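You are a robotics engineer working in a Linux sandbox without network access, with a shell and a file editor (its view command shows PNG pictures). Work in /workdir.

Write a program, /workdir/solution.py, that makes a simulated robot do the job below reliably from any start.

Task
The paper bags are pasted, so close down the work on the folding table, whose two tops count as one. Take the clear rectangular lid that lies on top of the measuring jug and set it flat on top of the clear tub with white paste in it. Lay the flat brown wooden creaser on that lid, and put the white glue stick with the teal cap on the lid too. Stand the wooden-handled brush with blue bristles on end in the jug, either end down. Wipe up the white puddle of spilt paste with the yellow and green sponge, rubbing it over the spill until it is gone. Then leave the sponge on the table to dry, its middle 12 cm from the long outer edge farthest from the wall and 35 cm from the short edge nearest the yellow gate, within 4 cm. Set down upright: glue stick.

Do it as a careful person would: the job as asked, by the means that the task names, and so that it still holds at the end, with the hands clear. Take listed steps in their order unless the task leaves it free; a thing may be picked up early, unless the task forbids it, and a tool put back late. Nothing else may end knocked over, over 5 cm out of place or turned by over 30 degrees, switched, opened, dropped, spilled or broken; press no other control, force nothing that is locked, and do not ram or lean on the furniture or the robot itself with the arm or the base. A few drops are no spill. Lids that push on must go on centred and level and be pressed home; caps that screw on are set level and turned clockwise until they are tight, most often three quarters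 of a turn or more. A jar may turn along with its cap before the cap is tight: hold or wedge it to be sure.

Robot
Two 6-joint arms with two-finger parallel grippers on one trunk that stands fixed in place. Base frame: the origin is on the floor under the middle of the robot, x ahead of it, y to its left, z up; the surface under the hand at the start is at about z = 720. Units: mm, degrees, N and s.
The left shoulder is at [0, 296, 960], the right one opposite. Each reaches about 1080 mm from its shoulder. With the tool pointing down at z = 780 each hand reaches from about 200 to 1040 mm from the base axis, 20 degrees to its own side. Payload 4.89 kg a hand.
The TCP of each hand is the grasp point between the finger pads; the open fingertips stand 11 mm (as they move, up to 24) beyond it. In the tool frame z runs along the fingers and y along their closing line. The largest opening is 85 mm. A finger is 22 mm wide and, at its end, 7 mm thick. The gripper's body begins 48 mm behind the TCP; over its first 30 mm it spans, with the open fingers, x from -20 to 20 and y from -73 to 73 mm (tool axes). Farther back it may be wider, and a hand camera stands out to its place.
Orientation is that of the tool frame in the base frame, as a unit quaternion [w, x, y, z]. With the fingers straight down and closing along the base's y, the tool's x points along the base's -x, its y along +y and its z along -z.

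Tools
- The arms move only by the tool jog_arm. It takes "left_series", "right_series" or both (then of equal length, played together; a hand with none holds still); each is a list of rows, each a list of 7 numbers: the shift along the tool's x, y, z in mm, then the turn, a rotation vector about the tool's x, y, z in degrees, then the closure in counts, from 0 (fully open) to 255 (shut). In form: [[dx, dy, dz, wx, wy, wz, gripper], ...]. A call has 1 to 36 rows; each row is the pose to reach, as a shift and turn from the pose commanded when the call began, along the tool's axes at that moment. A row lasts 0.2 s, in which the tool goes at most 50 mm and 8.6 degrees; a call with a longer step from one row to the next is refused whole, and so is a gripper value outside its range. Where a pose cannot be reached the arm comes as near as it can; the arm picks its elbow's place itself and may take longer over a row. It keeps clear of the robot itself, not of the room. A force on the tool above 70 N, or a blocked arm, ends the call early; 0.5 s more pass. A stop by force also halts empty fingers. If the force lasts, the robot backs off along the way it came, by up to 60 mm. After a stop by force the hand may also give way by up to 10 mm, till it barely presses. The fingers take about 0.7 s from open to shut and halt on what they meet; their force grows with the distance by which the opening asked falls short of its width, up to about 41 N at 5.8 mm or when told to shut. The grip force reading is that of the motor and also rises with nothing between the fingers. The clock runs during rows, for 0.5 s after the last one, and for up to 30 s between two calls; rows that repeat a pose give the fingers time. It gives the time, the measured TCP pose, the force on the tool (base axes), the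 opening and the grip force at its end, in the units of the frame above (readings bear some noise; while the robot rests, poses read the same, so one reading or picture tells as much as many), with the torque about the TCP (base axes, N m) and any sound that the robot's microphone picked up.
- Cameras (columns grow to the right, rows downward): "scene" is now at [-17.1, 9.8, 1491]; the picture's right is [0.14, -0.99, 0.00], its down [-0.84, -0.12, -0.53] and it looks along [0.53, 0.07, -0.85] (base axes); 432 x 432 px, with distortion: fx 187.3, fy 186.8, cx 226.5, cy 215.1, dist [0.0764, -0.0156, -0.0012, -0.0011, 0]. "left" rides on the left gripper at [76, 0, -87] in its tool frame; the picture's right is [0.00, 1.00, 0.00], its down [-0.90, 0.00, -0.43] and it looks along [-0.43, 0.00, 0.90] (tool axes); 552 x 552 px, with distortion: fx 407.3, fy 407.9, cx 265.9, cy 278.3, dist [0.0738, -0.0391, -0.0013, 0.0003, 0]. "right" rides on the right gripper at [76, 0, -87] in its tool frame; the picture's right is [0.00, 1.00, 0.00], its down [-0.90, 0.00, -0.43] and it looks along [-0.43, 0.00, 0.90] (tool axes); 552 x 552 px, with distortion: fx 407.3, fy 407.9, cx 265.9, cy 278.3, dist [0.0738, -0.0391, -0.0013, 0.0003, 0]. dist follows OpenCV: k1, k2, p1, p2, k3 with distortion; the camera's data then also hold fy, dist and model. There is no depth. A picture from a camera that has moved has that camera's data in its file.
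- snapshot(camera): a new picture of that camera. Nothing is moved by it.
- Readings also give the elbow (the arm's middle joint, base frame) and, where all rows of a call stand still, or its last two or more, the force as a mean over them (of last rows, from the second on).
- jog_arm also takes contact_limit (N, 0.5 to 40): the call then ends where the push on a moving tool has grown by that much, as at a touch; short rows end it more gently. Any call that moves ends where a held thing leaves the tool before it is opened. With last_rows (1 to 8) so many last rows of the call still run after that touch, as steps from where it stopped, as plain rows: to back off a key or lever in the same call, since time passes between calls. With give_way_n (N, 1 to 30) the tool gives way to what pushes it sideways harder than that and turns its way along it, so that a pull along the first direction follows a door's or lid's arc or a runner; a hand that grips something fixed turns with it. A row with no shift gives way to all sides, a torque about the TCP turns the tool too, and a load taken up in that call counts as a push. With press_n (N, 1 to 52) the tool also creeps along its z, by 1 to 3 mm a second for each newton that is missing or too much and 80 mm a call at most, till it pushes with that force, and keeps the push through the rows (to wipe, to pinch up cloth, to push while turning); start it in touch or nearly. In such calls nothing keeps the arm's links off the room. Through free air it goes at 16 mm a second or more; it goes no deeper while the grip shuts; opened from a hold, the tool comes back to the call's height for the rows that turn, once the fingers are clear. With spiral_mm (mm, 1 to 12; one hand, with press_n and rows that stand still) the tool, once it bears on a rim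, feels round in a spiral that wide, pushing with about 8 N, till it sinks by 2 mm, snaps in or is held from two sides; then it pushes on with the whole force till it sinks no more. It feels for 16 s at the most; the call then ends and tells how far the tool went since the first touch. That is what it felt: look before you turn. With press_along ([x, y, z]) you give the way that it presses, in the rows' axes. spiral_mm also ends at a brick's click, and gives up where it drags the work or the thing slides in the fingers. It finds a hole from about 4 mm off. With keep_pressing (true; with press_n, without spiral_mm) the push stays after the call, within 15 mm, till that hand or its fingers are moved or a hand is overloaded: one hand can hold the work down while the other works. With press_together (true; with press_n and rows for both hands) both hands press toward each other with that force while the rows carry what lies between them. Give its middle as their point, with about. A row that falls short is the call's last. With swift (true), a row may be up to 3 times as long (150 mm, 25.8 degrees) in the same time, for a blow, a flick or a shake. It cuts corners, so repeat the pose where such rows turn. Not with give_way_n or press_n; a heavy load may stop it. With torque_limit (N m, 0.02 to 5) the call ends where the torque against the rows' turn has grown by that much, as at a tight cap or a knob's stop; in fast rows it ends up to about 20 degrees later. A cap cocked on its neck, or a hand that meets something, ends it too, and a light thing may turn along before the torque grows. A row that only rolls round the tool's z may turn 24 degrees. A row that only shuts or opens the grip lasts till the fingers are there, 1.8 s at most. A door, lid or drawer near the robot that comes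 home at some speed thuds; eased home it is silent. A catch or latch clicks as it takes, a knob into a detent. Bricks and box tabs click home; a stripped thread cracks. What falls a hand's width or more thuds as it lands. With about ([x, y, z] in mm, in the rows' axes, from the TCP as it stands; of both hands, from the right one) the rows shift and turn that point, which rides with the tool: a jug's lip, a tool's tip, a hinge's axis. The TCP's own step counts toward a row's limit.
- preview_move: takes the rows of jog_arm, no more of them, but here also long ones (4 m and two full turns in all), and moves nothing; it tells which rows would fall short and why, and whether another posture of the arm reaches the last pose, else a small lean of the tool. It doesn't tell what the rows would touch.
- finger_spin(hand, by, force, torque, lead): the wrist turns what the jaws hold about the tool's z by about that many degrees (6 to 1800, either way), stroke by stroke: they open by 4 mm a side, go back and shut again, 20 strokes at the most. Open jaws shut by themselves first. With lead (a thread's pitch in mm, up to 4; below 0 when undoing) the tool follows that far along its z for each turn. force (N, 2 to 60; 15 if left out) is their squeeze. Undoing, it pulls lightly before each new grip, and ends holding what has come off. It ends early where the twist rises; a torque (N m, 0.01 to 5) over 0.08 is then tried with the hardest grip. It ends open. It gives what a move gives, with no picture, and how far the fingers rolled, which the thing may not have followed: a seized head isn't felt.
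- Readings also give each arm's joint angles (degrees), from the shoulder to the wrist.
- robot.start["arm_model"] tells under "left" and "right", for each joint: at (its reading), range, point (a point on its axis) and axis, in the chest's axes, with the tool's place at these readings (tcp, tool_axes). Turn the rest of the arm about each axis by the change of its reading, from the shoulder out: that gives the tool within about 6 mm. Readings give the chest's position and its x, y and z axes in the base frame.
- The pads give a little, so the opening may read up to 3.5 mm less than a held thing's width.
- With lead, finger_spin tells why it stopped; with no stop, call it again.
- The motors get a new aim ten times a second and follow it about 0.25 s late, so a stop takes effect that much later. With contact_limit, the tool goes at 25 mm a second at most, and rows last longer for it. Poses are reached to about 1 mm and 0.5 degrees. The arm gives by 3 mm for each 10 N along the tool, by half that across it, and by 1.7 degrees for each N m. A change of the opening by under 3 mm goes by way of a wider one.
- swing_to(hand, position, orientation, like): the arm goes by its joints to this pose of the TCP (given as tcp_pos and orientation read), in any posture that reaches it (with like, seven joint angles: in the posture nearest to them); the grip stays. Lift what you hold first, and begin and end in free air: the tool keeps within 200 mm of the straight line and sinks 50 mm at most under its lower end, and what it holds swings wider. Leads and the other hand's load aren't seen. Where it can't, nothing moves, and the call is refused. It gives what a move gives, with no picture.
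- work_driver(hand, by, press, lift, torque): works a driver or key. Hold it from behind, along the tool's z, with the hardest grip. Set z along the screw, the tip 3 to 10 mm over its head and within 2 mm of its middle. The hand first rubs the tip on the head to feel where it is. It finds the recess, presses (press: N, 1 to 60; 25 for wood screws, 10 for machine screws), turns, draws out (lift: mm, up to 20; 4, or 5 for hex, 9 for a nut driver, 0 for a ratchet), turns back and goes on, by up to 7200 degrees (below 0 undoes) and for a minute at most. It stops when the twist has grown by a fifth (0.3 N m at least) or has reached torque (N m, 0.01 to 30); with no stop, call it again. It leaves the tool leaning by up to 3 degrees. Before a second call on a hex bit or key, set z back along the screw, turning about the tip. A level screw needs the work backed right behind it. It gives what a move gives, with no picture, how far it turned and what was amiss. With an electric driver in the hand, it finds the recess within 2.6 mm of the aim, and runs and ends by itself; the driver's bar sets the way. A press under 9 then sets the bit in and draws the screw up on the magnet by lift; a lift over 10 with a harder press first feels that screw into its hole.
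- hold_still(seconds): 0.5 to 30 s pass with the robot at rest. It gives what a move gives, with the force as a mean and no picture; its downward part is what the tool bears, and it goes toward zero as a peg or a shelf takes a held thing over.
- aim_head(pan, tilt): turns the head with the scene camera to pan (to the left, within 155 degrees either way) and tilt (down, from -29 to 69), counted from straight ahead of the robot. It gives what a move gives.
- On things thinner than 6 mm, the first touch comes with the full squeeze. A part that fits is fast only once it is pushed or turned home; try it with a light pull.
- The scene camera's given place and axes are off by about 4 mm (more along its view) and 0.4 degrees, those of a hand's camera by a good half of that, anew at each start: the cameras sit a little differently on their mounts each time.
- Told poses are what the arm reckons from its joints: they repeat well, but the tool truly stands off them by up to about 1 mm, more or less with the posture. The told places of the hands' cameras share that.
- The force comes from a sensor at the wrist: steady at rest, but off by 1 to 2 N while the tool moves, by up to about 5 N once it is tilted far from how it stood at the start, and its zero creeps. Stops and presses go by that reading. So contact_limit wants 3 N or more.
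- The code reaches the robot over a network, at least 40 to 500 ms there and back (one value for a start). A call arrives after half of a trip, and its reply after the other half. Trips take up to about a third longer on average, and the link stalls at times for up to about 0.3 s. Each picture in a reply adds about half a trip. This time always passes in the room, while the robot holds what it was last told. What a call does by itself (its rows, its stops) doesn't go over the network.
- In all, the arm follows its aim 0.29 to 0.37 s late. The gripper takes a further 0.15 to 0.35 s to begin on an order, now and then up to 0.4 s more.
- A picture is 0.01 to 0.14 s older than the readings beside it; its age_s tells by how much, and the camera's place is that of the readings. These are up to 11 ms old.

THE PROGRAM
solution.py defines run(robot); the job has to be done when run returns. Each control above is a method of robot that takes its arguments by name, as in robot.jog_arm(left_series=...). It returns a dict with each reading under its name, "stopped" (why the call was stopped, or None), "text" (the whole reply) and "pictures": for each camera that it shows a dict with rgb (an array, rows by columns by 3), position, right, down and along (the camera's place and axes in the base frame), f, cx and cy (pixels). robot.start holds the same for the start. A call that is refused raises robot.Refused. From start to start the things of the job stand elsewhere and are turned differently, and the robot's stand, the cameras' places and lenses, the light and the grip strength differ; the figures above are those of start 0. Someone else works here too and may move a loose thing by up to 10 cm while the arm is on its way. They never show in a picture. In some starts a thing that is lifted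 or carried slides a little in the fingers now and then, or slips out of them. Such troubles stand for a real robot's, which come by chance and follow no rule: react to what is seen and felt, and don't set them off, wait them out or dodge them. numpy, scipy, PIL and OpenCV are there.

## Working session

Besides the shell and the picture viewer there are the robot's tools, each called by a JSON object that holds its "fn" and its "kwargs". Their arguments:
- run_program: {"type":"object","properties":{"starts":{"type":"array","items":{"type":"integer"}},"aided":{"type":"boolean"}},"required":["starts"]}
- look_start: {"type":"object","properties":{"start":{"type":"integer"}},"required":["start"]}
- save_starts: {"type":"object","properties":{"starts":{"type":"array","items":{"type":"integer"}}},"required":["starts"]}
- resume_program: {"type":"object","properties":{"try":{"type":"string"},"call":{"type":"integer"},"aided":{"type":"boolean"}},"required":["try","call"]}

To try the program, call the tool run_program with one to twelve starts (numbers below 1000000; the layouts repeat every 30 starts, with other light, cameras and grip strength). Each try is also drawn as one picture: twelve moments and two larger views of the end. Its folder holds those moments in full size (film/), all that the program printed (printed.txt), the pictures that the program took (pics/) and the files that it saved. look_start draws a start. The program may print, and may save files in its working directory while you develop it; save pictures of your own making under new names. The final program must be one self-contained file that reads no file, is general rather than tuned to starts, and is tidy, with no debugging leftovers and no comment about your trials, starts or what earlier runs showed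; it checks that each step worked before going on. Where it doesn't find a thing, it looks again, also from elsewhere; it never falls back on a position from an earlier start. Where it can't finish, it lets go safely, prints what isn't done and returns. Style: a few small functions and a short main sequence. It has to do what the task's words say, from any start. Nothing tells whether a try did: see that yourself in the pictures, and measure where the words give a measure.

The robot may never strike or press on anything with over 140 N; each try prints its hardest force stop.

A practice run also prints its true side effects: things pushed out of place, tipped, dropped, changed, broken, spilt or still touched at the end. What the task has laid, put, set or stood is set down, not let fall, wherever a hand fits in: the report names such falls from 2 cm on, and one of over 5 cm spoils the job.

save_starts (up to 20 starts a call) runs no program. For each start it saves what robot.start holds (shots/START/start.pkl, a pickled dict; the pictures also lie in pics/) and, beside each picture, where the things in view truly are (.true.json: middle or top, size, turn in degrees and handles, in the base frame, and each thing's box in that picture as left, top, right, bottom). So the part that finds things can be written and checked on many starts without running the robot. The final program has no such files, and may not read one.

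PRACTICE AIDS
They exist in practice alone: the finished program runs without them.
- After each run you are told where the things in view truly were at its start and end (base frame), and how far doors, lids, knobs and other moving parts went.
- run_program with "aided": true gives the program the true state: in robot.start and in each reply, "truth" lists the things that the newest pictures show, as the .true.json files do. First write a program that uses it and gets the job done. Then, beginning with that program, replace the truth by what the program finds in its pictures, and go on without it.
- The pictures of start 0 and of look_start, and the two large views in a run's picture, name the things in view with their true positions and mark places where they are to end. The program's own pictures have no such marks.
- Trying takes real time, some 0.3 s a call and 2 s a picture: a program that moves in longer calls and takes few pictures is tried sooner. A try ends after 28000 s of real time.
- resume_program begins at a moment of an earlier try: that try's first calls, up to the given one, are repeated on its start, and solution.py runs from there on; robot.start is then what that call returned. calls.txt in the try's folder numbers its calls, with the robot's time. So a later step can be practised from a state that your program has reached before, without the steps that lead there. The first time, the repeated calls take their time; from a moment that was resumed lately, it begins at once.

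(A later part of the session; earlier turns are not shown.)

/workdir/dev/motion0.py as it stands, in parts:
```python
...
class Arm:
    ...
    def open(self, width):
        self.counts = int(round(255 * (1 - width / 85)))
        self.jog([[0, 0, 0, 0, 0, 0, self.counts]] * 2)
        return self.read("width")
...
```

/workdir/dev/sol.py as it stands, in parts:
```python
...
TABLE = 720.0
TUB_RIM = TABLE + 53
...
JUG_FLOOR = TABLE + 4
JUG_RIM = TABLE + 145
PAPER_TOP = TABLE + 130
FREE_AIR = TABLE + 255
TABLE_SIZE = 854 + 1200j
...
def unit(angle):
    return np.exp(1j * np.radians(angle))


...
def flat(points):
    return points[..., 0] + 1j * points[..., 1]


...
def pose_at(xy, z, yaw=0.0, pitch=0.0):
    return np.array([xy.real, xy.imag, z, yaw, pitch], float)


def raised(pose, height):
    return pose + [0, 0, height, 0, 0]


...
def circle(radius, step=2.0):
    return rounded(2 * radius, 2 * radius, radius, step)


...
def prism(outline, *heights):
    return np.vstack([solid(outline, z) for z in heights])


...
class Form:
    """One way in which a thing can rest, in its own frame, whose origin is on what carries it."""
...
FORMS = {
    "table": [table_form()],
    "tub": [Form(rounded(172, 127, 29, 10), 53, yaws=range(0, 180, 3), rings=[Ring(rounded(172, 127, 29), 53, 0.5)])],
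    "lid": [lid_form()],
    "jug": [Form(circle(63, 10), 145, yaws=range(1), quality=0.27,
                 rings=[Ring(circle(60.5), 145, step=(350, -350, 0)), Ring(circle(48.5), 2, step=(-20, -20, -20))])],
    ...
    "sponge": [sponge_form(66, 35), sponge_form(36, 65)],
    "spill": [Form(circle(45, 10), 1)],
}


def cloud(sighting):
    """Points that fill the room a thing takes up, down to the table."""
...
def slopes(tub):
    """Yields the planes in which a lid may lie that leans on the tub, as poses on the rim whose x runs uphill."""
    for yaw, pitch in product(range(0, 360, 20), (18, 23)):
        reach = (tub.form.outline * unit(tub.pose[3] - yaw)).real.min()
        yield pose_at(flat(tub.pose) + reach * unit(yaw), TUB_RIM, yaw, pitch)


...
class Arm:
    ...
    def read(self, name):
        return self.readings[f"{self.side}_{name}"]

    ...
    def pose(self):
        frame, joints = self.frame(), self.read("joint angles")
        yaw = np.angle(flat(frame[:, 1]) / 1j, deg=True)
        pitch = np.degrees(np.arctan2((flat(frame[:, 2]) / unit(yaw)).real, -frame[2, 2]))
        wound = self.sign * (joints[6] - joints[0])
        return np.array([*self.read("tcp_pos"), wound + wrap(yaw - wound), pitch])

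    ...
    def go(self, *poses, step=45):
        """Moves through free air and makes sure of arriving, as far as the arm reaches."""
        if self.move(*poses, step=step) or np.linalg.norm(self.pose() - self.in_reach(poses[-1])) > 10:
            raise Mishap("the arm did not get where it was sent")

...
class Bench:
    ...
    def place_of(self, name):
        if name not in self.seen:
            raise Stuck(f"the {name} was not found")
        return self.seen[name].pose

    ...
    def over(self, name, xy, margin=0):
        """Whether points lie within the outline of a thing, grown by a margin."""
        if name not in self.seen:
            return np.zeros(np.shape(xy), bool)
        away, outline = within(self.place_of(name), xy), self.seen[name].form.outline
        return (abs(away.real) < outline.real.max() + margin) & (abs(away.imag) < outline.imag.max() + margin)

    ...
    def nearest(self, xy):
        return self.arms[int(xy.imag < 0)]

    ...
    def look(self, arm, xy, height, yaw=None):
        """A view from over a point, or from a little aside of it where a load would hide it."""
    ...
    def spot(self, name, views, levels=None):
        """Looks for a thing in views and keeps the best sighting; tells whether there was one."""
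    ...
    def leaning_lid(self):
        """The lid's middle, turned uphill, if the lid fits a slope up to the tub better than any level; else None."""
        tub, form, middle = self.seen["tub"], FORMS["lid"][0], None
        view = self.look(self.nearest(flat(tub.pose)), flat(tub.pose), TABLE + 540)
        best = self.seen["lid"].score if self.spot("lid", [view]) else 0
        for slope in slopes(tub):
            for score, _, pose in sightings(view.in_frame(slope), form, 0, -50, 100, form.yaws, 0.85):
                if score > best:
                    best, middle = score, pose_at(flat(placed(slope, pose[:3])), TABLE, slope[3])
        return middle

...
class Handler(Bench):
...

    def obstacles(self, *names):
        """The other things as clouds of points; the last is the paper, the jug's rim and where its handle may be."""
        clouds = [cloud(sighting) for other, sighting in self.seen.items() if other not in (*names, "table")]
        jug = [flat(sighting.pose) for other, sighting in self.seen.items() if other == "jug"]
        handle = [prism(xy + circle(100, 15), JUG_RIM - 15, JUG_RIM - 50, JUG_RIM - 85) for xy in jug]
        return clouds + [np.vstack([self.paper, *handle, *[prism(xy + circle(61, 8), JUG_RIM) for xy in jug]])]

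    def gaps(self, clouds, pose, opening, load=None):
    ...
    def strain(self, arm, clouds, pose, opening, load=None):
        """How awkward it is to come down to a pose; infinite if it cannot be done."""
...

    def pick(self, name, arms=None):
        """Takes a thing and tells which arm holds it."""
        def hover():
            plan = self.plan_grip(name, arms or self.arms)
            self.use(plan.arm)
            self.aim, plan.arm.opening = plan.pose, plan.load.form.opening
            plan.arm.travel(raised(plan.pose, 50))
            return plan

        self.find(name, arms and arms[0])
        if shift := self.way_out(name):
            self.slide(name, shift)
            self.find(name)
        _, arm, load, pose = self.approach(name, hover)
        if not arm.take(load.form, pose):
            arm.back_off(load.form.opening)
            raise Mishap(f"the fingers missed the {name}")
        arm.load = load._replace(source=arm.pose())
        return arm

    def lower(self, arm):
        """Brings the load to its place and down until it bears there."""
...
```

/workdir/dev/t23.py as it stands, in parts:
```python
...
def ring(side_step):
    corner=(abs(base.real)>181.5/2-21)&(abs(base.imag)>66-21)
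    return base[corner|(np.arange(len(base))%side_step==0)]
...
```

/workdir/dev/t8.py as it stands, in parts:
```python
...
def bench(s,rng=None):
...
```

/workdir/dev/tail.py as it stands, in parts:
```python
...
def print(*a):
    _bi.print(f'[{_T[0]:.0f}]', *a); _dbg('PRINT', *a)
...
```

View /workdir/dev/a.png

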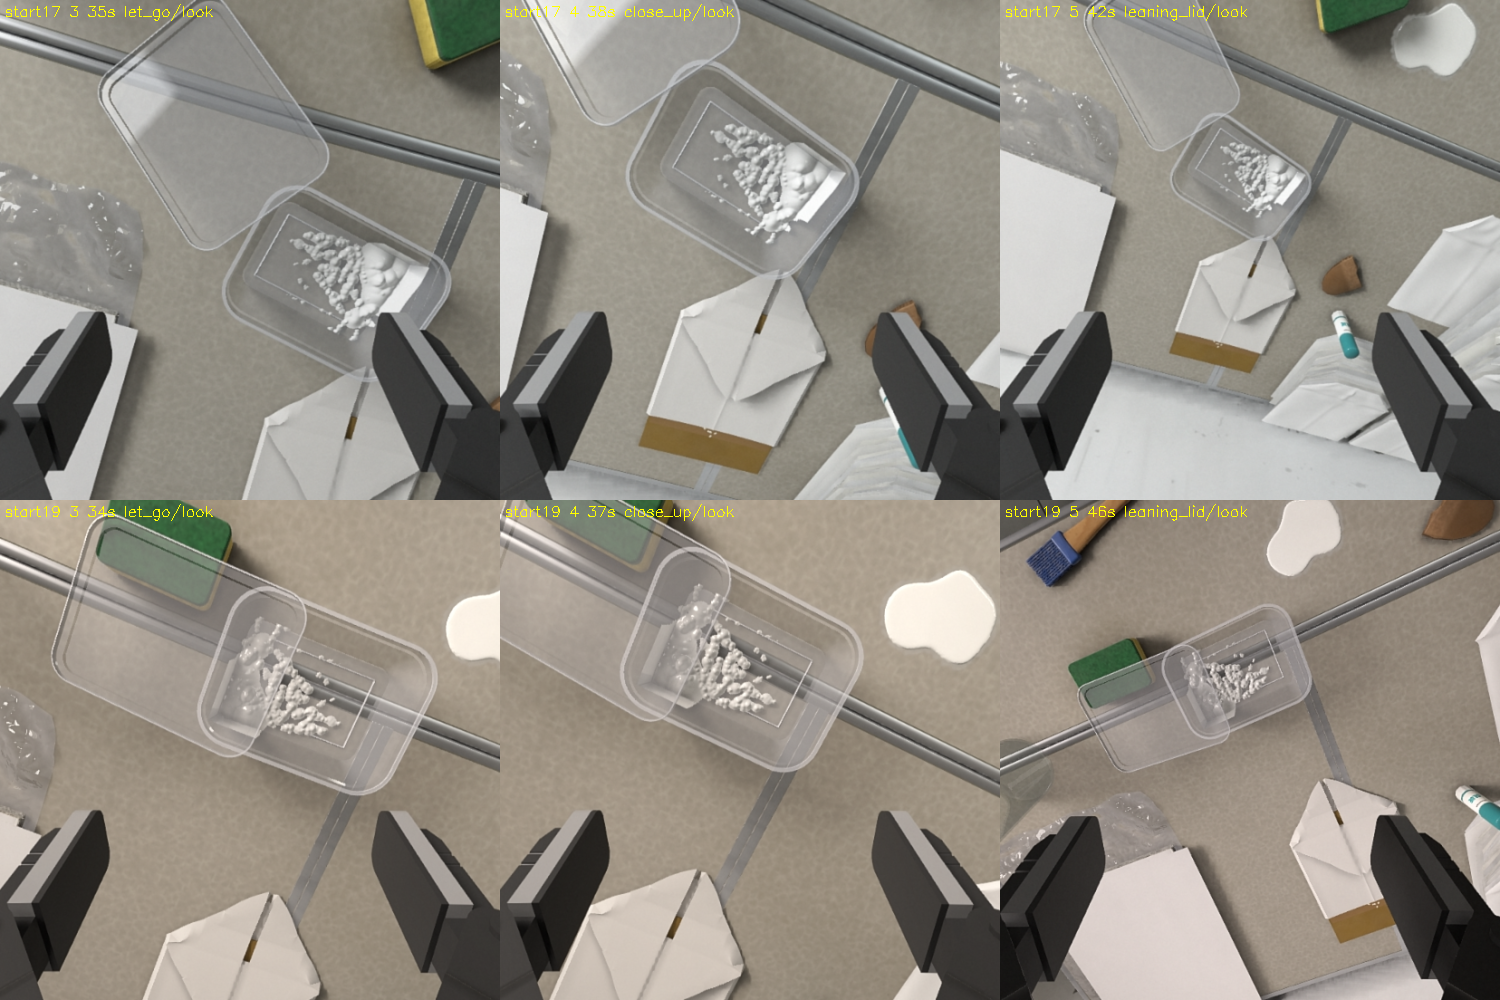

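```bash
cd /workdir/dev; python - <<'E'
s=open('sol.py').read()
s=s.replace('''JUG_RIM = TABLE + 145
''','''JUG_RIM = TABLE + 145
JUG_HANDLE = 100
''')
s=s.replace('''        tub, form, middle = self.seen["tub"], FORMS["lid"][0], None
        view = self.look(self.nearest(flat(tub.pose)), flat(tub.pose), TABLE + 540)
        best = self.seen["lid"].score if self.spot("lid", [view]) else 0
        for slope in slopes(tub):
''','''        xy, form, middle = flat(self.place_of("lid")), FORMS["lid"][0], None
        view = self.look(self.nearest(xy), xy, TABLE + 540)
        best = self.seen["lid"].score if self.spot("lid", [view]) else 0
        for slope in slopes(self.seen["tub"]):
''')
s=s.replace('''        handle = [prism(xy + circle(100, 15), JUG_RIM - 15,''','''        handle = [prism(xy + circle(JUG_HANDLE, 15), JUG_RIM - 15,''')
s=s.replace('''    def pick(self, name, arms=None):
''','''    def draw_out(self, arm):
        """Draws the load sideways, just off the table, if the jug's handle might catch it on its way up."""
        load, low, clouds = arm.load, raised(arm.pose(), 20), self.obstacles(arm.load.name)
        handle = flat(self.place_of("jug")) + circle(JUG_HANDLE, 15)
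        if self.place_of(load.name)[2] == TABLE and self.over(load.name, handle).any():
            shifts = np.outer(range(30, 180, 30), unit(np.arange(0, 360, 20))).flat
            free = [low + pose_at(shift, 0) for shift in shifts if not self.over(load.name, handle - shift, 5).any()]
            costs = [abs(flat(pose - low)) + self.strain(arm, clouds, pose, load.form.width, load) for pose in free]
            arm.go(low, free[np.argmin(costs)], step=20)

    def pick(self, name, arms=None):
''')
s=s.replace('''        arm.load = load._replace(source=arm.pose())
        return arm
''','''        arm.load = load._replace(source=arm.pose())
        self.draw_out(arm)
        return arm
''')
open('sol.py','w').write(s)
E
cat t8.py; cat > t36.py <<'E'
from t8 import *
for s in range(30):
    b=bench(s); j=flat(b.place_of('jug')); out=[]
    for n in ('creaser','glue stick','brush','sponge'):
        for r in range(60,140,5):
            if b.over(n,j+circle(r,10)).any(): out.append((n,r)); break
    print(s,out, np.round(j), np.round(flat(b.place_of('tub'))))
E
python t36.py
```

```text
from t7 import *
import sys,time
b0=Handler(Rb(start(0))); views=[ev(e) for e in log('008_start0')[:5]]
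b0.spot('table',views[1:2]); b0.spot('tub',views[3:4])
b0.spot_white(views)
tb0=np.array(truth(0)['folding table']['top'])
def bench(s,rng=None):
    t=truth(s); b=Handler(Rb(start(s))); tb=np.array(t['folding table']['top'])
    b.seen['table']=Sighting(1,FORMS['table'][0],pose_at(flat(tb)-302-450j,720))
    b.paper=b0.paper+tb-tb0; sp=flat(b0.place_of('spill')[:3]+tb-tb0); b.seen['spill']=Sighting(1,FORMS['spill'][0],pose_at(sp,720)); b.stains=[sp+(lambda g:g[(g.real/38)**2+(g.imag/48)**2<1])(grid(0,60))]
    for n,m in N.items():
        c=flat(np.array(t[m]['centre'])); y=t[m].get('yaw',0)
        if n=='creaser': c+=(3.3+1.4j)*unit(y); y+=35.5
        if n=='brush': y+=180
        if n=='sponge':
            k=flat(np.array(t[m]['corners'])); y=np.angle(max(k[1]-k[0],k[2]-k[1],key=abs),deg=True)
        b.seen[n]=Sighting(1,FORMS[n][0],pose_at(c,865 if n=='lid' else 720,y))
    b.seen['jug']=Sighting(1,FORMS['jug'][0],pose_at(flat(b.seen['lid'].pose),720))
    return b
def sim(b,names=('lid','creaser','glue stick','brush','sponge'),verbose=True):
    out=[]
    for n in names:
        if (w:=b.way_out(n)): out.append(f'SLIDE {n} {np.round(w)}'); b.seen[n]=b.seen[n]._replace(pose=b.seen[n].pose+pose_at(w,0))
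        try: p=b.plan_grip(n,b.arms if n!='sponge' else b.arms[:1])
        except Stuck as e: out.append(f'{n} STUCK'); continue
        ld=p.load; f=ld.form; cl=b.obstacles(n); r=b.plan_release(p.arm,ld,cl)
        g=b.gaps(cl,p.pose,f.opening); g2=b.gaps(cl,r.pose,f.opening); b.arm=p.arm
        x=''
        if n=='sponge': x=f' strokes {len(b.strokes.__func__(b,type("A",(),dict(load=ld,slack=p.arm.slack,azimuth=p.arm.azimuth)),b.stains[0]))}'
        out.append(f"{n[:3]} {p.arm.side[0]} c{p.cost:.0f} y{p.pose[3]:.0f}>{r.pose[3]:.0f} p{p.pose[4]:.0f} w{f.width:.0f} g{min(99,g[:-1].min()):.0f}/{min(99,g[-1]):.0f}>{min(99,g2[:-1].min()):.0f} s{min(99,p.arm.slack(p.pose)):.0f}>{min(99,p.arm.slack(r.pose)):.0f}"+x)
        b.seen[n]=Sighting(1,f,held(r.pose,ld.grip))
        if n!='sponge' and f.goal.host=='table': out[-1]='ASIDE '+out[-1]; b.seen[n]=Sighting(1,FORMS[n][-1],b.seen[n].pose); continue
        if n=='glue stick': out[-1]+=f" d{abs(flat(b.seen[n].pose-b.seen['creaser'].pose)):.0f}"
        if n=='brush': b.seen[n]=Sighting(1,Form(circle(70,10),210),pose_at(flat(b.seen['jug'].pose),720))
    return out
if __name__=='__main__':
  for s in range(30):
    t0=time.time(); print(s,' | '.join(o.ljust(44) for o in sim(bench(s))),f'{time.time()-t0:.1f}s')
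0 [] (593-364j) (646+68j)
1 [] (549-307j) (740+144j)
2 [] (660-298j) (750+9j)
3 [] (672-358j) (880-36j)
4 [] (666-245j) (738+96j)
5 [('brush', 110)] (624-325j) (680-29j)
6 [] (673-374j) (706-125j)
7 [('brush', 135)] (663-87j) (757+134j)
8 [] (708-108j) (778+146j)
9 [] (610-305j) (623-9j)
10 [] (583-321j) (688+37j)
11 [] (581-322j) (721+52j)
12 [('brush', 100)] (641-220j) (753+47j)
13 [] (617-299j) (720+10j)
14 [] (676-425j) (735-57j)
15 [('brush', 115)] (648-187j) (750+92j)
16 [] (692-332j) (793+40j)
17 [('brush', 110)] (528-370j) (767-9j)
18 [] (494-374j) (642-14j)
19 [] (651-345j) (647+17j)
20 [] (636-346j) (667+25j)
21 [] (542-351j) (689-29j)
22 [] (543-356j) (668+52j)
23 [] (681-366j) (725-82j)
24 [] (631-226j) (734+60j)
25 [] (590-303j) (665+132j)
26 [] (615-336j) (702+5j)
27 [('brush', 135)] (553-251j) (684+20j)
28 [] (526-359j) (729-13j)
29 [] (614-260j) (655+66j)
```

```bash
cd /workdir/dev; python - <<'E'
s=open('sol.py').read()
def rep(a,b):
    global s
    assert s.count(a)==1,a
    s=s.replace(a,b)
rep('''JUG_HANDLE = 100
''','')
rep('''        jug = [flat(sighting.pose) for other, sighting in self.seen.items() if other == "jug"]
        handle = [prism(xy + circle(JUG_HANDLE, 15), JUG_RIM - 15, JUG_RIM - 50, JUG_RIM - 85) for xy in jug]
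        return clouds + [np.vstack([self.paper, *handle, *[prism(xy + circle(61, 8), JUG_RIM) for xy in jug]])]
''','''        handle = prism(self.around_jug(JUG_HANDLE), JUG_RIM - 15, JUG_RIM - 50, JUG_RIM - 85)
        return clouds + [np.vstack([self.paper, handle, prism(self.around_jug(JUG_MOUTH), JUG_RIM)])]
''')
rep('''    def obstacles(self, *names):
''','''    def around_jug(self, ring):
        return flat(self.place_of("jug")) + ring if "jug" in self.seen else ring[:0]

    def obstacles(self, *names):
''')
rep('''        handle = flat(self.place_of("jug")) + circle(JUG_HANDLE, 15)
''','''        handle = self.around_jug(JUG_HANDLE)
''')
rep('''    "spill": [Form(circle(45, 10), 1)],
}
''','''    "spill": [Form(circle(45, 10), 1)],
}
JUG_MOUTH = circle(61, 8)
JUG_HANDLE = circle(100, 15)
''')
rep('''        reach = (tub.form.outline * unit(tub.pose[3] - yaw)).real.min()
        yield pose_at(flat(tub.pose) + reach * unit(yaw), TUB_RIM, yaw, pitch)
''','''        reach = (FORMS["tub"][0].outline * unit(tub[3] - yaw)).real.min()
        yield pose_at(flat(tub) + reach * unit(yaw), TUB_RIM, yaw, pitch)
''')
rep('slopes(self.seen["tub"])','slopes(self.place_of("tub"))')
open('sol.py','w').write(s)
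E
cat fault.py; awk 'length>120' sol.py; python mkdrop.py "{24:0.62,17:0.6,13:0.6,7:0.45,8:0.45,15:0.5,12:0.42,27:0.45,29:0.5,5:0.5}" 4; grep -n "frac\|_FAULT" fault.py | head
```

```text
# ---- practice only: let a carried thing fall, to try the recovery ----
_FAULT = {}
_carry = Handler.carry
def _drop(arm, onward):
    del _FAULT[arm.load.name]; _dbg('INJECTED DROP', arm.load.name, _r(arm.pose()))
    arm.opening = min(85, arm.read('width') + (22 if arm.load.name != 'sponge' else 40)); arm.move(onward, step=28); arm.move(arm.pose())
def _carry2(self, arm, pose):
    f = _FAULT.get(arm.load.name)
    if f is not None:
        if f > 1.5:
            _carry(self, arm, pose); _drop(arm, arm.pose())
        else:
            got = []
            arm.go = lambda *p, **k: got.extend(p)
            _carry(self, arm, pose); del arm.go
            k = 3 + int(f * 17); k2 = k + 1
            while k2 < len(got) - 1 and np.linalg.norm((got[k2] - got[k - 1])[:3]) < 50: k2 += 1
            arm.go(*got[:k], step=28); _drop(arm, got[min(k2, len(got) - 1)])
    _carry(self, arm, pose)
Handler.carry = _carry2
_run2 = run
def run(robot):
    t = np.array(robot.start['left_tcp_pos'][:2])
    key = min(_PLAN, key=lambda k: np.linalg.norm(t - k))
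    _FAULT.update(_PLAN[key]); print('fault', _FAULT)
    _run2(robot)
3:_FAULT = {}
6:    del _FAULT[arm.load.name]; _dbg('INJECTED DROP', arm.load.name, _r(arm.pose()))
9:    f = _FAULT.get(arm.load.name)
26:    _FAULT.update(_PLAN[key]); print('fault', _FAULT)
```

{"fn": "run_program", "kwargs": {"starts": [24,17,13,7,8,15,12,27,29,5], "aided": true}}

```text
start 24: the program ran to its end; ended at 119 s after 45 calls; force stops 0; side effects: sponge was laid on the spill, not wiped over it; picture: runs/028_start24/film.png
truly, at the start (base frame, mm): tub lid middle [631.0, -226.0, 868.0], turned 94.0 degrees; paste tub middle [734.0, 60.0, 747.0], turned 76.0 degrees; wooden creaser middle [644.0, 508.0, 724.0], turned -101.0 degrees; glue stick middle [868.0, 103.0, 768.0], turned -77.0 degrees; paste brush middle [477.0, -91.0, 726.0], turned 67.0 degrees; measuring jug middle [630.0, -211.0, 792.0], turned 94.0 degrees; sponge middle [545.0, 110.0, 736.0]; folding table top [861.0, 200.0, 720.0], turned -90.0 degrees
truly, at the end (base frame, mm): tub lid middle [733.0, 60.0, 777.0], turned -104.0 degrees; paste tub middle [730.0, 53.0, 747.0], turned 78.0 degrees; glue stick middle [868.0, 103.0, 768.0], turned -77.0 degrees; paste brush middle [477.0, -91.0, 726.0], turned 67.0 degrees; measuring jug middle [629.0, -238.0, 792.0], turned 88.0 degrees; sponge middle [545.0, 110.0, 736.0]; folding table top [861.0, 200.0, 720.0], turned -90.0 degrees; half-made paper bag middle [1031.0, 173.0, 724.0]; card bag former middle [1080.0, 174.0, 721.0], turned -89.0 degrees
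[24] Trying again: the lid slipped out of the fingers
[30] f 0.62 lost at [707.5, -7.6, 807.6, 80.0, -0.4] truth [{'name': 'tub lid', 'centre': [684.0, -72.0, 756.0], 'size': [183.0, 133.0, 7.0], 'yaw': 76.0, 'tilt': 22, 'foot_top_z': [719.0, 793.0]}]
[119] done True

start 17: the program ran to its end; ended at 106 s after 41 calls; force stops 0; side effects: sponge was laid on the spill, not wiped over it; picture: runs/028_start17/film.png
truly, at the start (base frame, mm): tub lid middle [528.0, -370.0, 868.0], turned -165.0 degrees; paste tub middle [767.0, -9.0, 747.0], turned -103.0 degrees; wooden creaser middle [877.0, 228.0, 724.0], turned -80.0 degrees; glue stick middle [961.0, 261.0, 768.0], turned -85.0 degrees; paste brush middle [463.0, -174.0, 726.0], turned -95.0 degrees; measuring jug middle [514.0, -374.0, 792.0], turned -165.0 degrees; sponge middle [518.0, 40.0, 736.0]; folding table top [811.0, 100.0, 720.0], turned -90.0 degrees
truly, at the end (base frame, mm): tub lid middle [767.0, -8.0, 777.0], turned -103.0 degrees; paste tub middle [770.0, -4.0, 747.0], turned -104.0 degrees; wooden creaser middle [877.0, 228.0, 724.0], turned -80.0 degrees; glue stick middle [961.0, 261.0, 768.0], turned -85.0 degrees; paste brush middle [463.0, -174.0, 726.0], turned -95.0 degrees; measuring jug middle [514.0, -374.0, 792.0], turned -165.0 degrees; sponge middle [518.0, 40.0, 736.0]; folding table top [811.0, 100.0, 720.0], turned -90.0 degrees; half-made paper bag middle [981.0, 73.0, 724.0]; card bag former middle [1030.0, 74.0, 721.0], turned -89.0 degrees
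[28] Trying again: the lid slipped out of the fingers
[35] f 0.6 lost at [690.4, -110.0, 808.1, 58.7, -0.1] truth [{'name': 'tub lid', 'centre': [664.0, -151.0, 752.0], 'size': [183.0, 133.0, 7.0], 'yaw': -129.0, 'tilt': 19, 'foot_top_z': [719.0, 786.0]}]
[106] done True

start 13: the program ran to its end; ended at 138 s after 53 calls; force stops 0; side effects: paste tub was pushed out of place; sponge was laid on the spill, not wiped over it; picture: runs/028_start13/film.png
truly, at the start (base frame, mm): tub lid middle [617.0, -299.0, 868.0], turned -90.0 degrees; paste tub middle [720.0, 10.0, 747.0], turned -90.0 degrees; wooden creaser middle [644.0, 385.0, 724.0], turned 171.0 degrees; glue stick middle [941.0, 427.0, 768.0], turned -24.0 degrees; paste brush middle [466.0, -149.0, 726.0], turned 54.0 degrees; measuring jug middle [617.0, -314.0, 792.0], turned -90.0 degrees; sponge middle [584.0, 17.0, 736.0]; folding table top [811.0, 150.0, 720.0], turned -90.0 degrees
truly, at the end (base frame, mm): tub lid middle [747.0, 68.0, 777.0], turned 81.0 degrees; paste tub middle [747.0, 74.0, 747.0], turned -98.0 degrees; paste brush middle [466.0, -149.0, 726.0], turned 54.0 degrees; measuring jug middle [617.0, -316.0, 792.0], turned -89.0 degrees; sponge middle [584.0, 17.0, 736.0]; folding table top [811.0, 150.0, 720.0], turned -90.0 degrees; half-made paper bag middle [981.0, 123.0, 724.0]; card bag former middle [1030.0, 124.0, 721.0], turned -89.0 degrees
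[24] Trying again: the lid slipped out of the fingers
[31] f 0.6 lost at [694.6, -63.5, 808.2, 90.2, -0.0] truth [{'name': 'tub lid', 'centre': [651.0, -127.0, 756.0], 'size': [183.0, 133.0, 7.0], 'yaw': -93.0, 'tilt': 22, 'foot_top_z': [719.0, 794.0]}]
[138] done True

start 7: the program ran to its end; ended at 109 s after 45 calls; force stops 0; side effects: sponge was laid on the spill, not wiped over it; picture: runs/028_start7/film.png
truly, at the start (base frame, mm): tub lid middle [663.0, -87.0, 868.0], turned -79.0 degrees; paste tub middle [757.0, 134.0, 747.0], turned -64.0 degrees; wooden creaser middle [736.0, 316.0, 724.0], turned -59.0 degrees; glue stick middle [832.0, 308.0, 768.0], turned -177.0 degrees; paste brush middle [500.0, -67.0, 726.0], turned -73.0 degrees; measuring jug middle [666.0, -101.0, 792.0], turned -79.0 degrees; sponge middle [592.0, 136.0, 736.0]; folding table top [811.0, 200.0, 720.0], turned -90.0 degrees
truly, at the end (base frame, mm): tub lid middle [756.0, 131.0, 777.0], turned -64.0 degrees; paste tub middle [757.0, 134.0, 747.0], turned -64.0 degrees; wooden creaser middle [736.0, 316.0, 724.0], turned -59.0 degrees; glue stick middle [832.0, 308.0, 768.0], turned -177.0 degrees; paste brush middle [500.0, -67.0, 726.0], turned -73.0 degrees; measuring jug middle [666.0, -102.0, 792.0], turned -79.0 degrees; sponge middle [592.0, 136.0, 736.0]; folding table top [811.0, 200.0, 720.0], turned -90.0 degrees; half-made paper bag middle [981.0, 173.0, 724.0]; card bag former middle [1030.0, 174.0, 721.0], turned -89.0 degrees
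[24] Trying again: the lid slipped out of the fingers
[34] f 0.45 lost at [726.4, 55.7, 880.3, -249.3, 0.4] truth [{'name': 'tub lid', 'centre': [783.0, -9.0, 757.0], 'size': [183.0, 133.0, 7.0], 'yaw': -71.0, 'tilt': 21, 'foot_top_z': [719.0, 795.0]}]
[109] done True

start 8: the program ran to its end; ended at 104 s after 43 calls; force stops 0; side effects: sponge was laid on the spill, not wiped over it; picture: runs/028_start8/film.png
truly, at the start (base frame, mm): tub lid middle [708.0, -108.0, 868.0], turned -77.0 degrees; paste tub middle [778.0, 146.0, 747.0], turned 144.0 degrees; wooden creaser middle [719.0, 357.0, 724.0], turned 176.0 degrees; glue stick middle [862.0, 342.0, 768.0], turned -27.0 degrees; paste brush middle [529.0, -140.0, 726.0], turned -51.0 degrees; measuring jug middle [711.0, -122.0, 792.0], turned -77.0 degrees; sponge middle [559.0, 65.0, 736.0]; folding table top [861.0, 200.0, 720.0], turned -90.0 degrees
truly, at the end (base frame, mm): tub lid middle [779.0, 141.0, 777.0], turned 144.0 degrees; paste tub middle [778.0, 146.0, 747.0], turned 144.0 degrees; wooden creaser middle [719.0, 357.0, 724.0], turned 176.0 degrees; glue stick middle [862.0, 342.0, 768.0], turned -27.0 degrees; paste brush middle [529.0, -140.0, 726.0], turned -51.0 degrees; measuring jug middle [711.0, -122.0, 792.0], turned -77.0 degrees; sponge middle [452.0, 91.0, 736.0]; folding table top [861.0, 200.0, 720.0], turned -90.0 degrees; half-made paper bag middle [1031.0, 173.0, 724.0]; card bag former middle [1080.0, 174.0, 721.0], turned -89.0 degrees
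[25] Trying again: the lid slipped out of the fingers
[37] f 0.45 lost at [743.0, 103.7, 823.7, 4.7, -0.3] truth [{'name': 'tub lid', 'centre': [704.0, 57.0, 759.0], 'size': [183.0, 133.0, 7.0], 'yaw': -156.0, 'tilt': 19, 'foot_top_z': [718.0, 799.0]}]
[104] done True

start 15: the program ran to its end; ended at 129 s after 50 calls; force stops 0; side effects: paste tub was pushed out of place; sponge was laid on the spill, not wiped over it; picture: runs/028_start15/film.png
truly, at the start (base frame, mm): tub lid middle [648.0, -187.0, 868.0], turned -68.0 degrees; paste tub middle [750.0, 92.0, 747.0], turned -76.0 degrees; wooden creaser middle [635.0, 329.0, 724.0], turned -100.0 degrees; glue stick middle [674.0, 225.0, 768.0], turned -99.0 degrees; paste brush middle [483.0, -266.0, 726.0], turned -111.0 degrees; measuring jug middle [653.0, -201.0, 792.0], turned -68.0 degrees; sponge middle [572.0, 92.0, 736.0]; folding table top [811.0, 150.0, 720.0], turned -90.0 degrees
truly, at the end (base frame, mm): tub lid middle [776.0, 142.0, 777.0], turned 110.0 degrees; paste tub middle [774.0, 141.0, 747.0], turned -69.0 degrees; wooden creaser middle [635.0, 329.0, 724.0], turned -100.0 degrees; glue stick middle [674.0, 225.0, 768.0], turned -99.0 degrees; paste brush middle [483.0, -266.0, 726.0], turned -111.0 degrees; measuring jug middle [653.0, -201.0, 792.0], turned -68.0 degrees; sponge middle [572.0, 92.0, 736.0]; folding table top [811.0, 150.0, 720.0], turned -90.0 degrees; half-made paper bag middle [981.0, 123.0, 724.0]; card bag former middle [1030.0, 124.0, 721.0], turned -89.0 degrees; single paper bag middle [800.0, 474.0, 721.0]; narrow paper bag middle [1132.0, 366.0, 784.0], turned -92.0 degrees; top narrow paper bag middle [1126.0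, 357.0, 796.0]
[27] Trying again: the lid slipped out of the fingers
[33] f 0.5 lost at [744.2, -32.3, 887.2, -126.9, -0.3] truth [{'name': 'tub lid', 'centre': [708.0, -84.0, 724.0], 'size': [183.0, 133.0, 7.0], 'yaw': -29.0, 'tilt': 0, 'foot_top_z': [720.0, 728.0]}]
[129] done True

start 12: the program ran to its end; ended at 115 s after 45 calls; force stops 0; side effects: sponge was laid on the spill, not wiped over it; picture: runs/028_start12/film.png
truly, at the start (base frame, mm): tub lid middle [641.0, -220.0, 868.0], turned -92.0 degrees; paste tub middle [753.0, 47.0, 747.0], turned 122.0 degrees; wooden creaser middle [658.0, 258.0, 724.0], turned -18.0 degrees; glue stick middle [812.0, 231.0, 768.0], turned -68.0 degrees; paste brush middle [503.0, -307.0, 726.0], turned 76.0 degrees; measuring jug middle [640.0, -235.0, 792.0], turned -92.0 degrees; sponge middle [435.0, 115.0, 736.0]; folding table top [811.0, 200.0, 720.0], turned -90.0 degrees
truly, at the end (base frame, mm): tub lid middle [752.0, 45.0, 777.0], turned 122.0 degrees; paste tub middle [753.0, 47.0, 747.0], turned 122.0 degrees; wooden creaser middle [658.0, 258.0, 724.0], turned -18.0 degrees; glue stick middle [812.0, 231.0, 768.0], turned -68.0 degrees; paste brush middle [503.0, -307.0, 726.0], turned 76.0 degrees; measuring jug middle [641.0, -235.0, 792.0], turned -92.0 degrees; sponge middle [435.0, 115.0, 736.0]; folding table top [811.0, 200.0, 720.0], turned -90.0 degrees; half-made paper bag middle [981.0, 173.0, 724.0]; card bag former middle [1030.0, 174.0, 721.0], turned -89.0 degrees; clear plastic wrapper middle [987.0, -242.0, 720.0]; top paper sheet middle [1057.0, -205.0, 733.0], its own corners [[870.0, -71.0, 733.0], [858.0, -321.0, 733.0], [1244.0, -338.0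, 733.0], [1255.0, -89.0, 733.0]], 100% lying open
[27] Trying again: the lid slipped out of the fingers
[33] f 0.42 lost at [707.3, -5.2, 824.1, -6.4, -0.1] truth [{'name': 'tub lid', 'centre': [659.0, -65.0, 753.0], 'size': [183.0, 133.0, 7.0], 'yaw': -158.0, 'tilt': 18, 'foot_top_z': [719.0, 787.0]}]
[115] done True

start 27: the program ran to its end; ended at 155 s after 56 calls; force stops 0; side effects: sponge was laid on the spill, not wiped over it; picture: runs/028_start27/film.png
truly, at the start (base frame, mm): tub lid middle [553.0, -251.0, 868.0], turned -62.0 degrees; paste tub middle [684.0, 20.0, 747.0], turned 90.0 degrees; wooden creaser middle [571.0, 317.0, 724.0], turned 97.0 degrees; glue stick middle [864.0, 289.0, 768.0], turned 20.0 degrees; paste brush middle [411.0, -109.0, 726.0], turned -178.0 degrees; measuring jug middle [560.0, -264.0, 792.0], turned -62.0 degrees; sponge middle [495.0, 15.0, 736.0]; folding table top [761.0, 150.0, 720.0], turned -90.0 degrees; single paper bag middle [750.0, 474.0, 721.0]
truly, at the end (base frame, mm): tub lid middle [687.0, 40.0, 777.0], turned -98.0 degrees; paste tub middle [683.0, 39.0, 747.0], turned 82.0 degrees; wooden creaser middle [571.0, 317.0, 724.0], turned 97.0 degrees; glue stick middle [864.0, 289.0, 768.0], turned 20.0 degrees; paste brush middle [411.0, -109.0, 726.0], turned -178.0 degrees; measuring jug middle [545.0, -279.0, 792.0], turned -65.0 degrees; sponge middle [495.0, 15.0, 736.0]; folding table top [761.0, 150.0, 720.0], turned -90.0 degrees; half-made paper bag middle [931.0, 123.0, 724.0]; card bag former middle [980.0, 124.0, 721.0], turned -89.0 degrees
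[27] Trying again: the lid slipped out of the fingers
[36] f 0.45 lost at [633.8, -92.3, 887.7, -258.2, 0.2] truth [{'name': 'tub lid', 'centre': [643.0, -115.0, 758.0], 'size': [183.0, 133.0, 7.0], 'yaw': -80.0, 'tilt': 21, 'foot_top_z': [718.0, 798.0]}]
[97] Trying again: the fingers missed the lid
[154] done True

start 29: the program ran to its end; ended at 171 s after 71 calls; force stops 0; side effects: tub lid was dropped, not set down; sponge was laid on the spill, not wiped over it; tub lid was let fall 11 cm into its place; picture: runs/028_start29/film.png
truly, at the start (base frame, mm): tub lid middle [614.0, -260.0, 868.0], turned 43.0 degrees; paste tub middle [655.0, 66.0, 747.0], turned 67.0 degrees; wooden creaser middle [619.0, 347.0, 724.0], turned 5.0 degrees; glue stick middle [806.0, 285.0, 768.0], turned -1.0 degrees; paste brush middle [442.0, -127.0, 726.0], turned 104.0 degrees; measuring jug middle [625.0, -250.0, 792.0], turned 43.0 degrees; sponge middle [473.0, 122.0, 736.0]; folding table top [811.0, 200.0, 720.0], turned -90.0 degrees
truly, at the end (base frame, mm): tub lid middle [778.0, -145.0, 731.0], turned 49.0 degrees; paste tub middle [663.0, 73.0, 747.0], turned 73.0 degrees; wooden creaser middle [619.0, 347.0, 724.0], turned 5.0 degrees; glue stick middle [806.0, 285.0, 768.0], turned -1.0 degrees; paste brush middle [442.0, -127.0, 726.0], turned 104.0 degrees; sponge middle [473.0, 122.0, 736.0]; folding table top [811.0, 200.0, 720.0], turned -90.0 degrees; half-made paper bag middle [981.0, 173.0, 724.0]; card bag former middle [1030.0, 174.0, 721.0], turned -89.0 degrees
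[23] Trying again: the lid slipped out of the fingers
[29] f 0.5 lost at [642.6, -50.1, 872.2, 58.2, -0.0] truth [{'name': 'tub lid', 'centre': [641.0, -94.0, 755.0], 'size': [183.0, 133.0, 7.0], 'yaw': 48.0, 'tilt': 18, 'foot_top_z': [719.0, 792.0]}]
[85] Trying again: the lid slipped out of the fingers
[91] f 0.5 lost at [757.4, -123.0, 863.5, 49.9, 0.1] truth [{'name': 'tub lid', 'centre': [776.0, -142.0, 731.0], 'size': [183.0, 133.0, 7.0], 'yaw': 51.0, 'tilt': 4, 'foot_top_z': [720.0, 741.0]}]
[128] Trying again: the fingers missed the lid
[168] Trying again: the fingers missed the lid
[171] Not done: lid on the tub (it did not work in several tries)
[171] done False

start 5: the program ran to its end; ended at 96 s after 42 calls; force stops 0; side effects: sponge was laid on the spill, not wiped over it; picture: runs/028_start5/film.png
truly, at the start (base frame, mm): tub lid middle [624.0, -325.0, 868.0], turned -63.0 degrees; paste tub middle [680.0, -29.0, 747.0], turned -12.0 degrees; wooden creaser middle [624.0, 459.0, 724.0], turned -118.0 degrees; glue stick middle [765.0, 129.0, 768.0], turned 78.0 degrees; paste brush middle [502.0, -282.0, 726.0], turned 86.0 degrees; measuring jug middle [631.0, -338.0, 792.0], turned -63.0 degrees; sponge middle [674.0, 141.0, 736.0]; folding table top [811.0, 150.0, 720.0], turned -90.0 degrees
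truly, at the end (base frame, mm): tub lid middle [680.0, -28.0, 777.0], turned -12.0 degrees; paste tub middle [680.0, -29.0, 747.0], turned -12.0 degrees; wooden creaser middle [624.0, 459.0, 724.0], turned -118.0 degrees; glue stick middle [765.0, 129.0, 768.0], turned 78.0 degrees; paste brush middle [502.0, -282.0, 726.0], turned 86.0 degrees; measuring jug middle [631.0, -338.0, 792.0], turned -63.0 degrees; sponge middle [674.0, 141.0, 736.0]; folding table top [811.0, 150.0, 720.0], turned -90.0 degrees; half-made paper bag middle [981.0, 123.0, 724.0]; card bag former middle [1030.0, 124.0, 721.0], turned -89.0 degrees
[23] Trying again: the lid slipped out of the fingers
[29] f 0.5 lost at [656.9, -138.2, 871.4, -210.0, -0.2] truth [{'name': 'tub lid', 'centre': [648.0, -168.0, 751.0], 'size': [183.0, 133.0, 7.0], 'yaw': -29.0, 'tilt': 19, 'foot_top_z': [719.0, 783.0]}]
[96] done True
```

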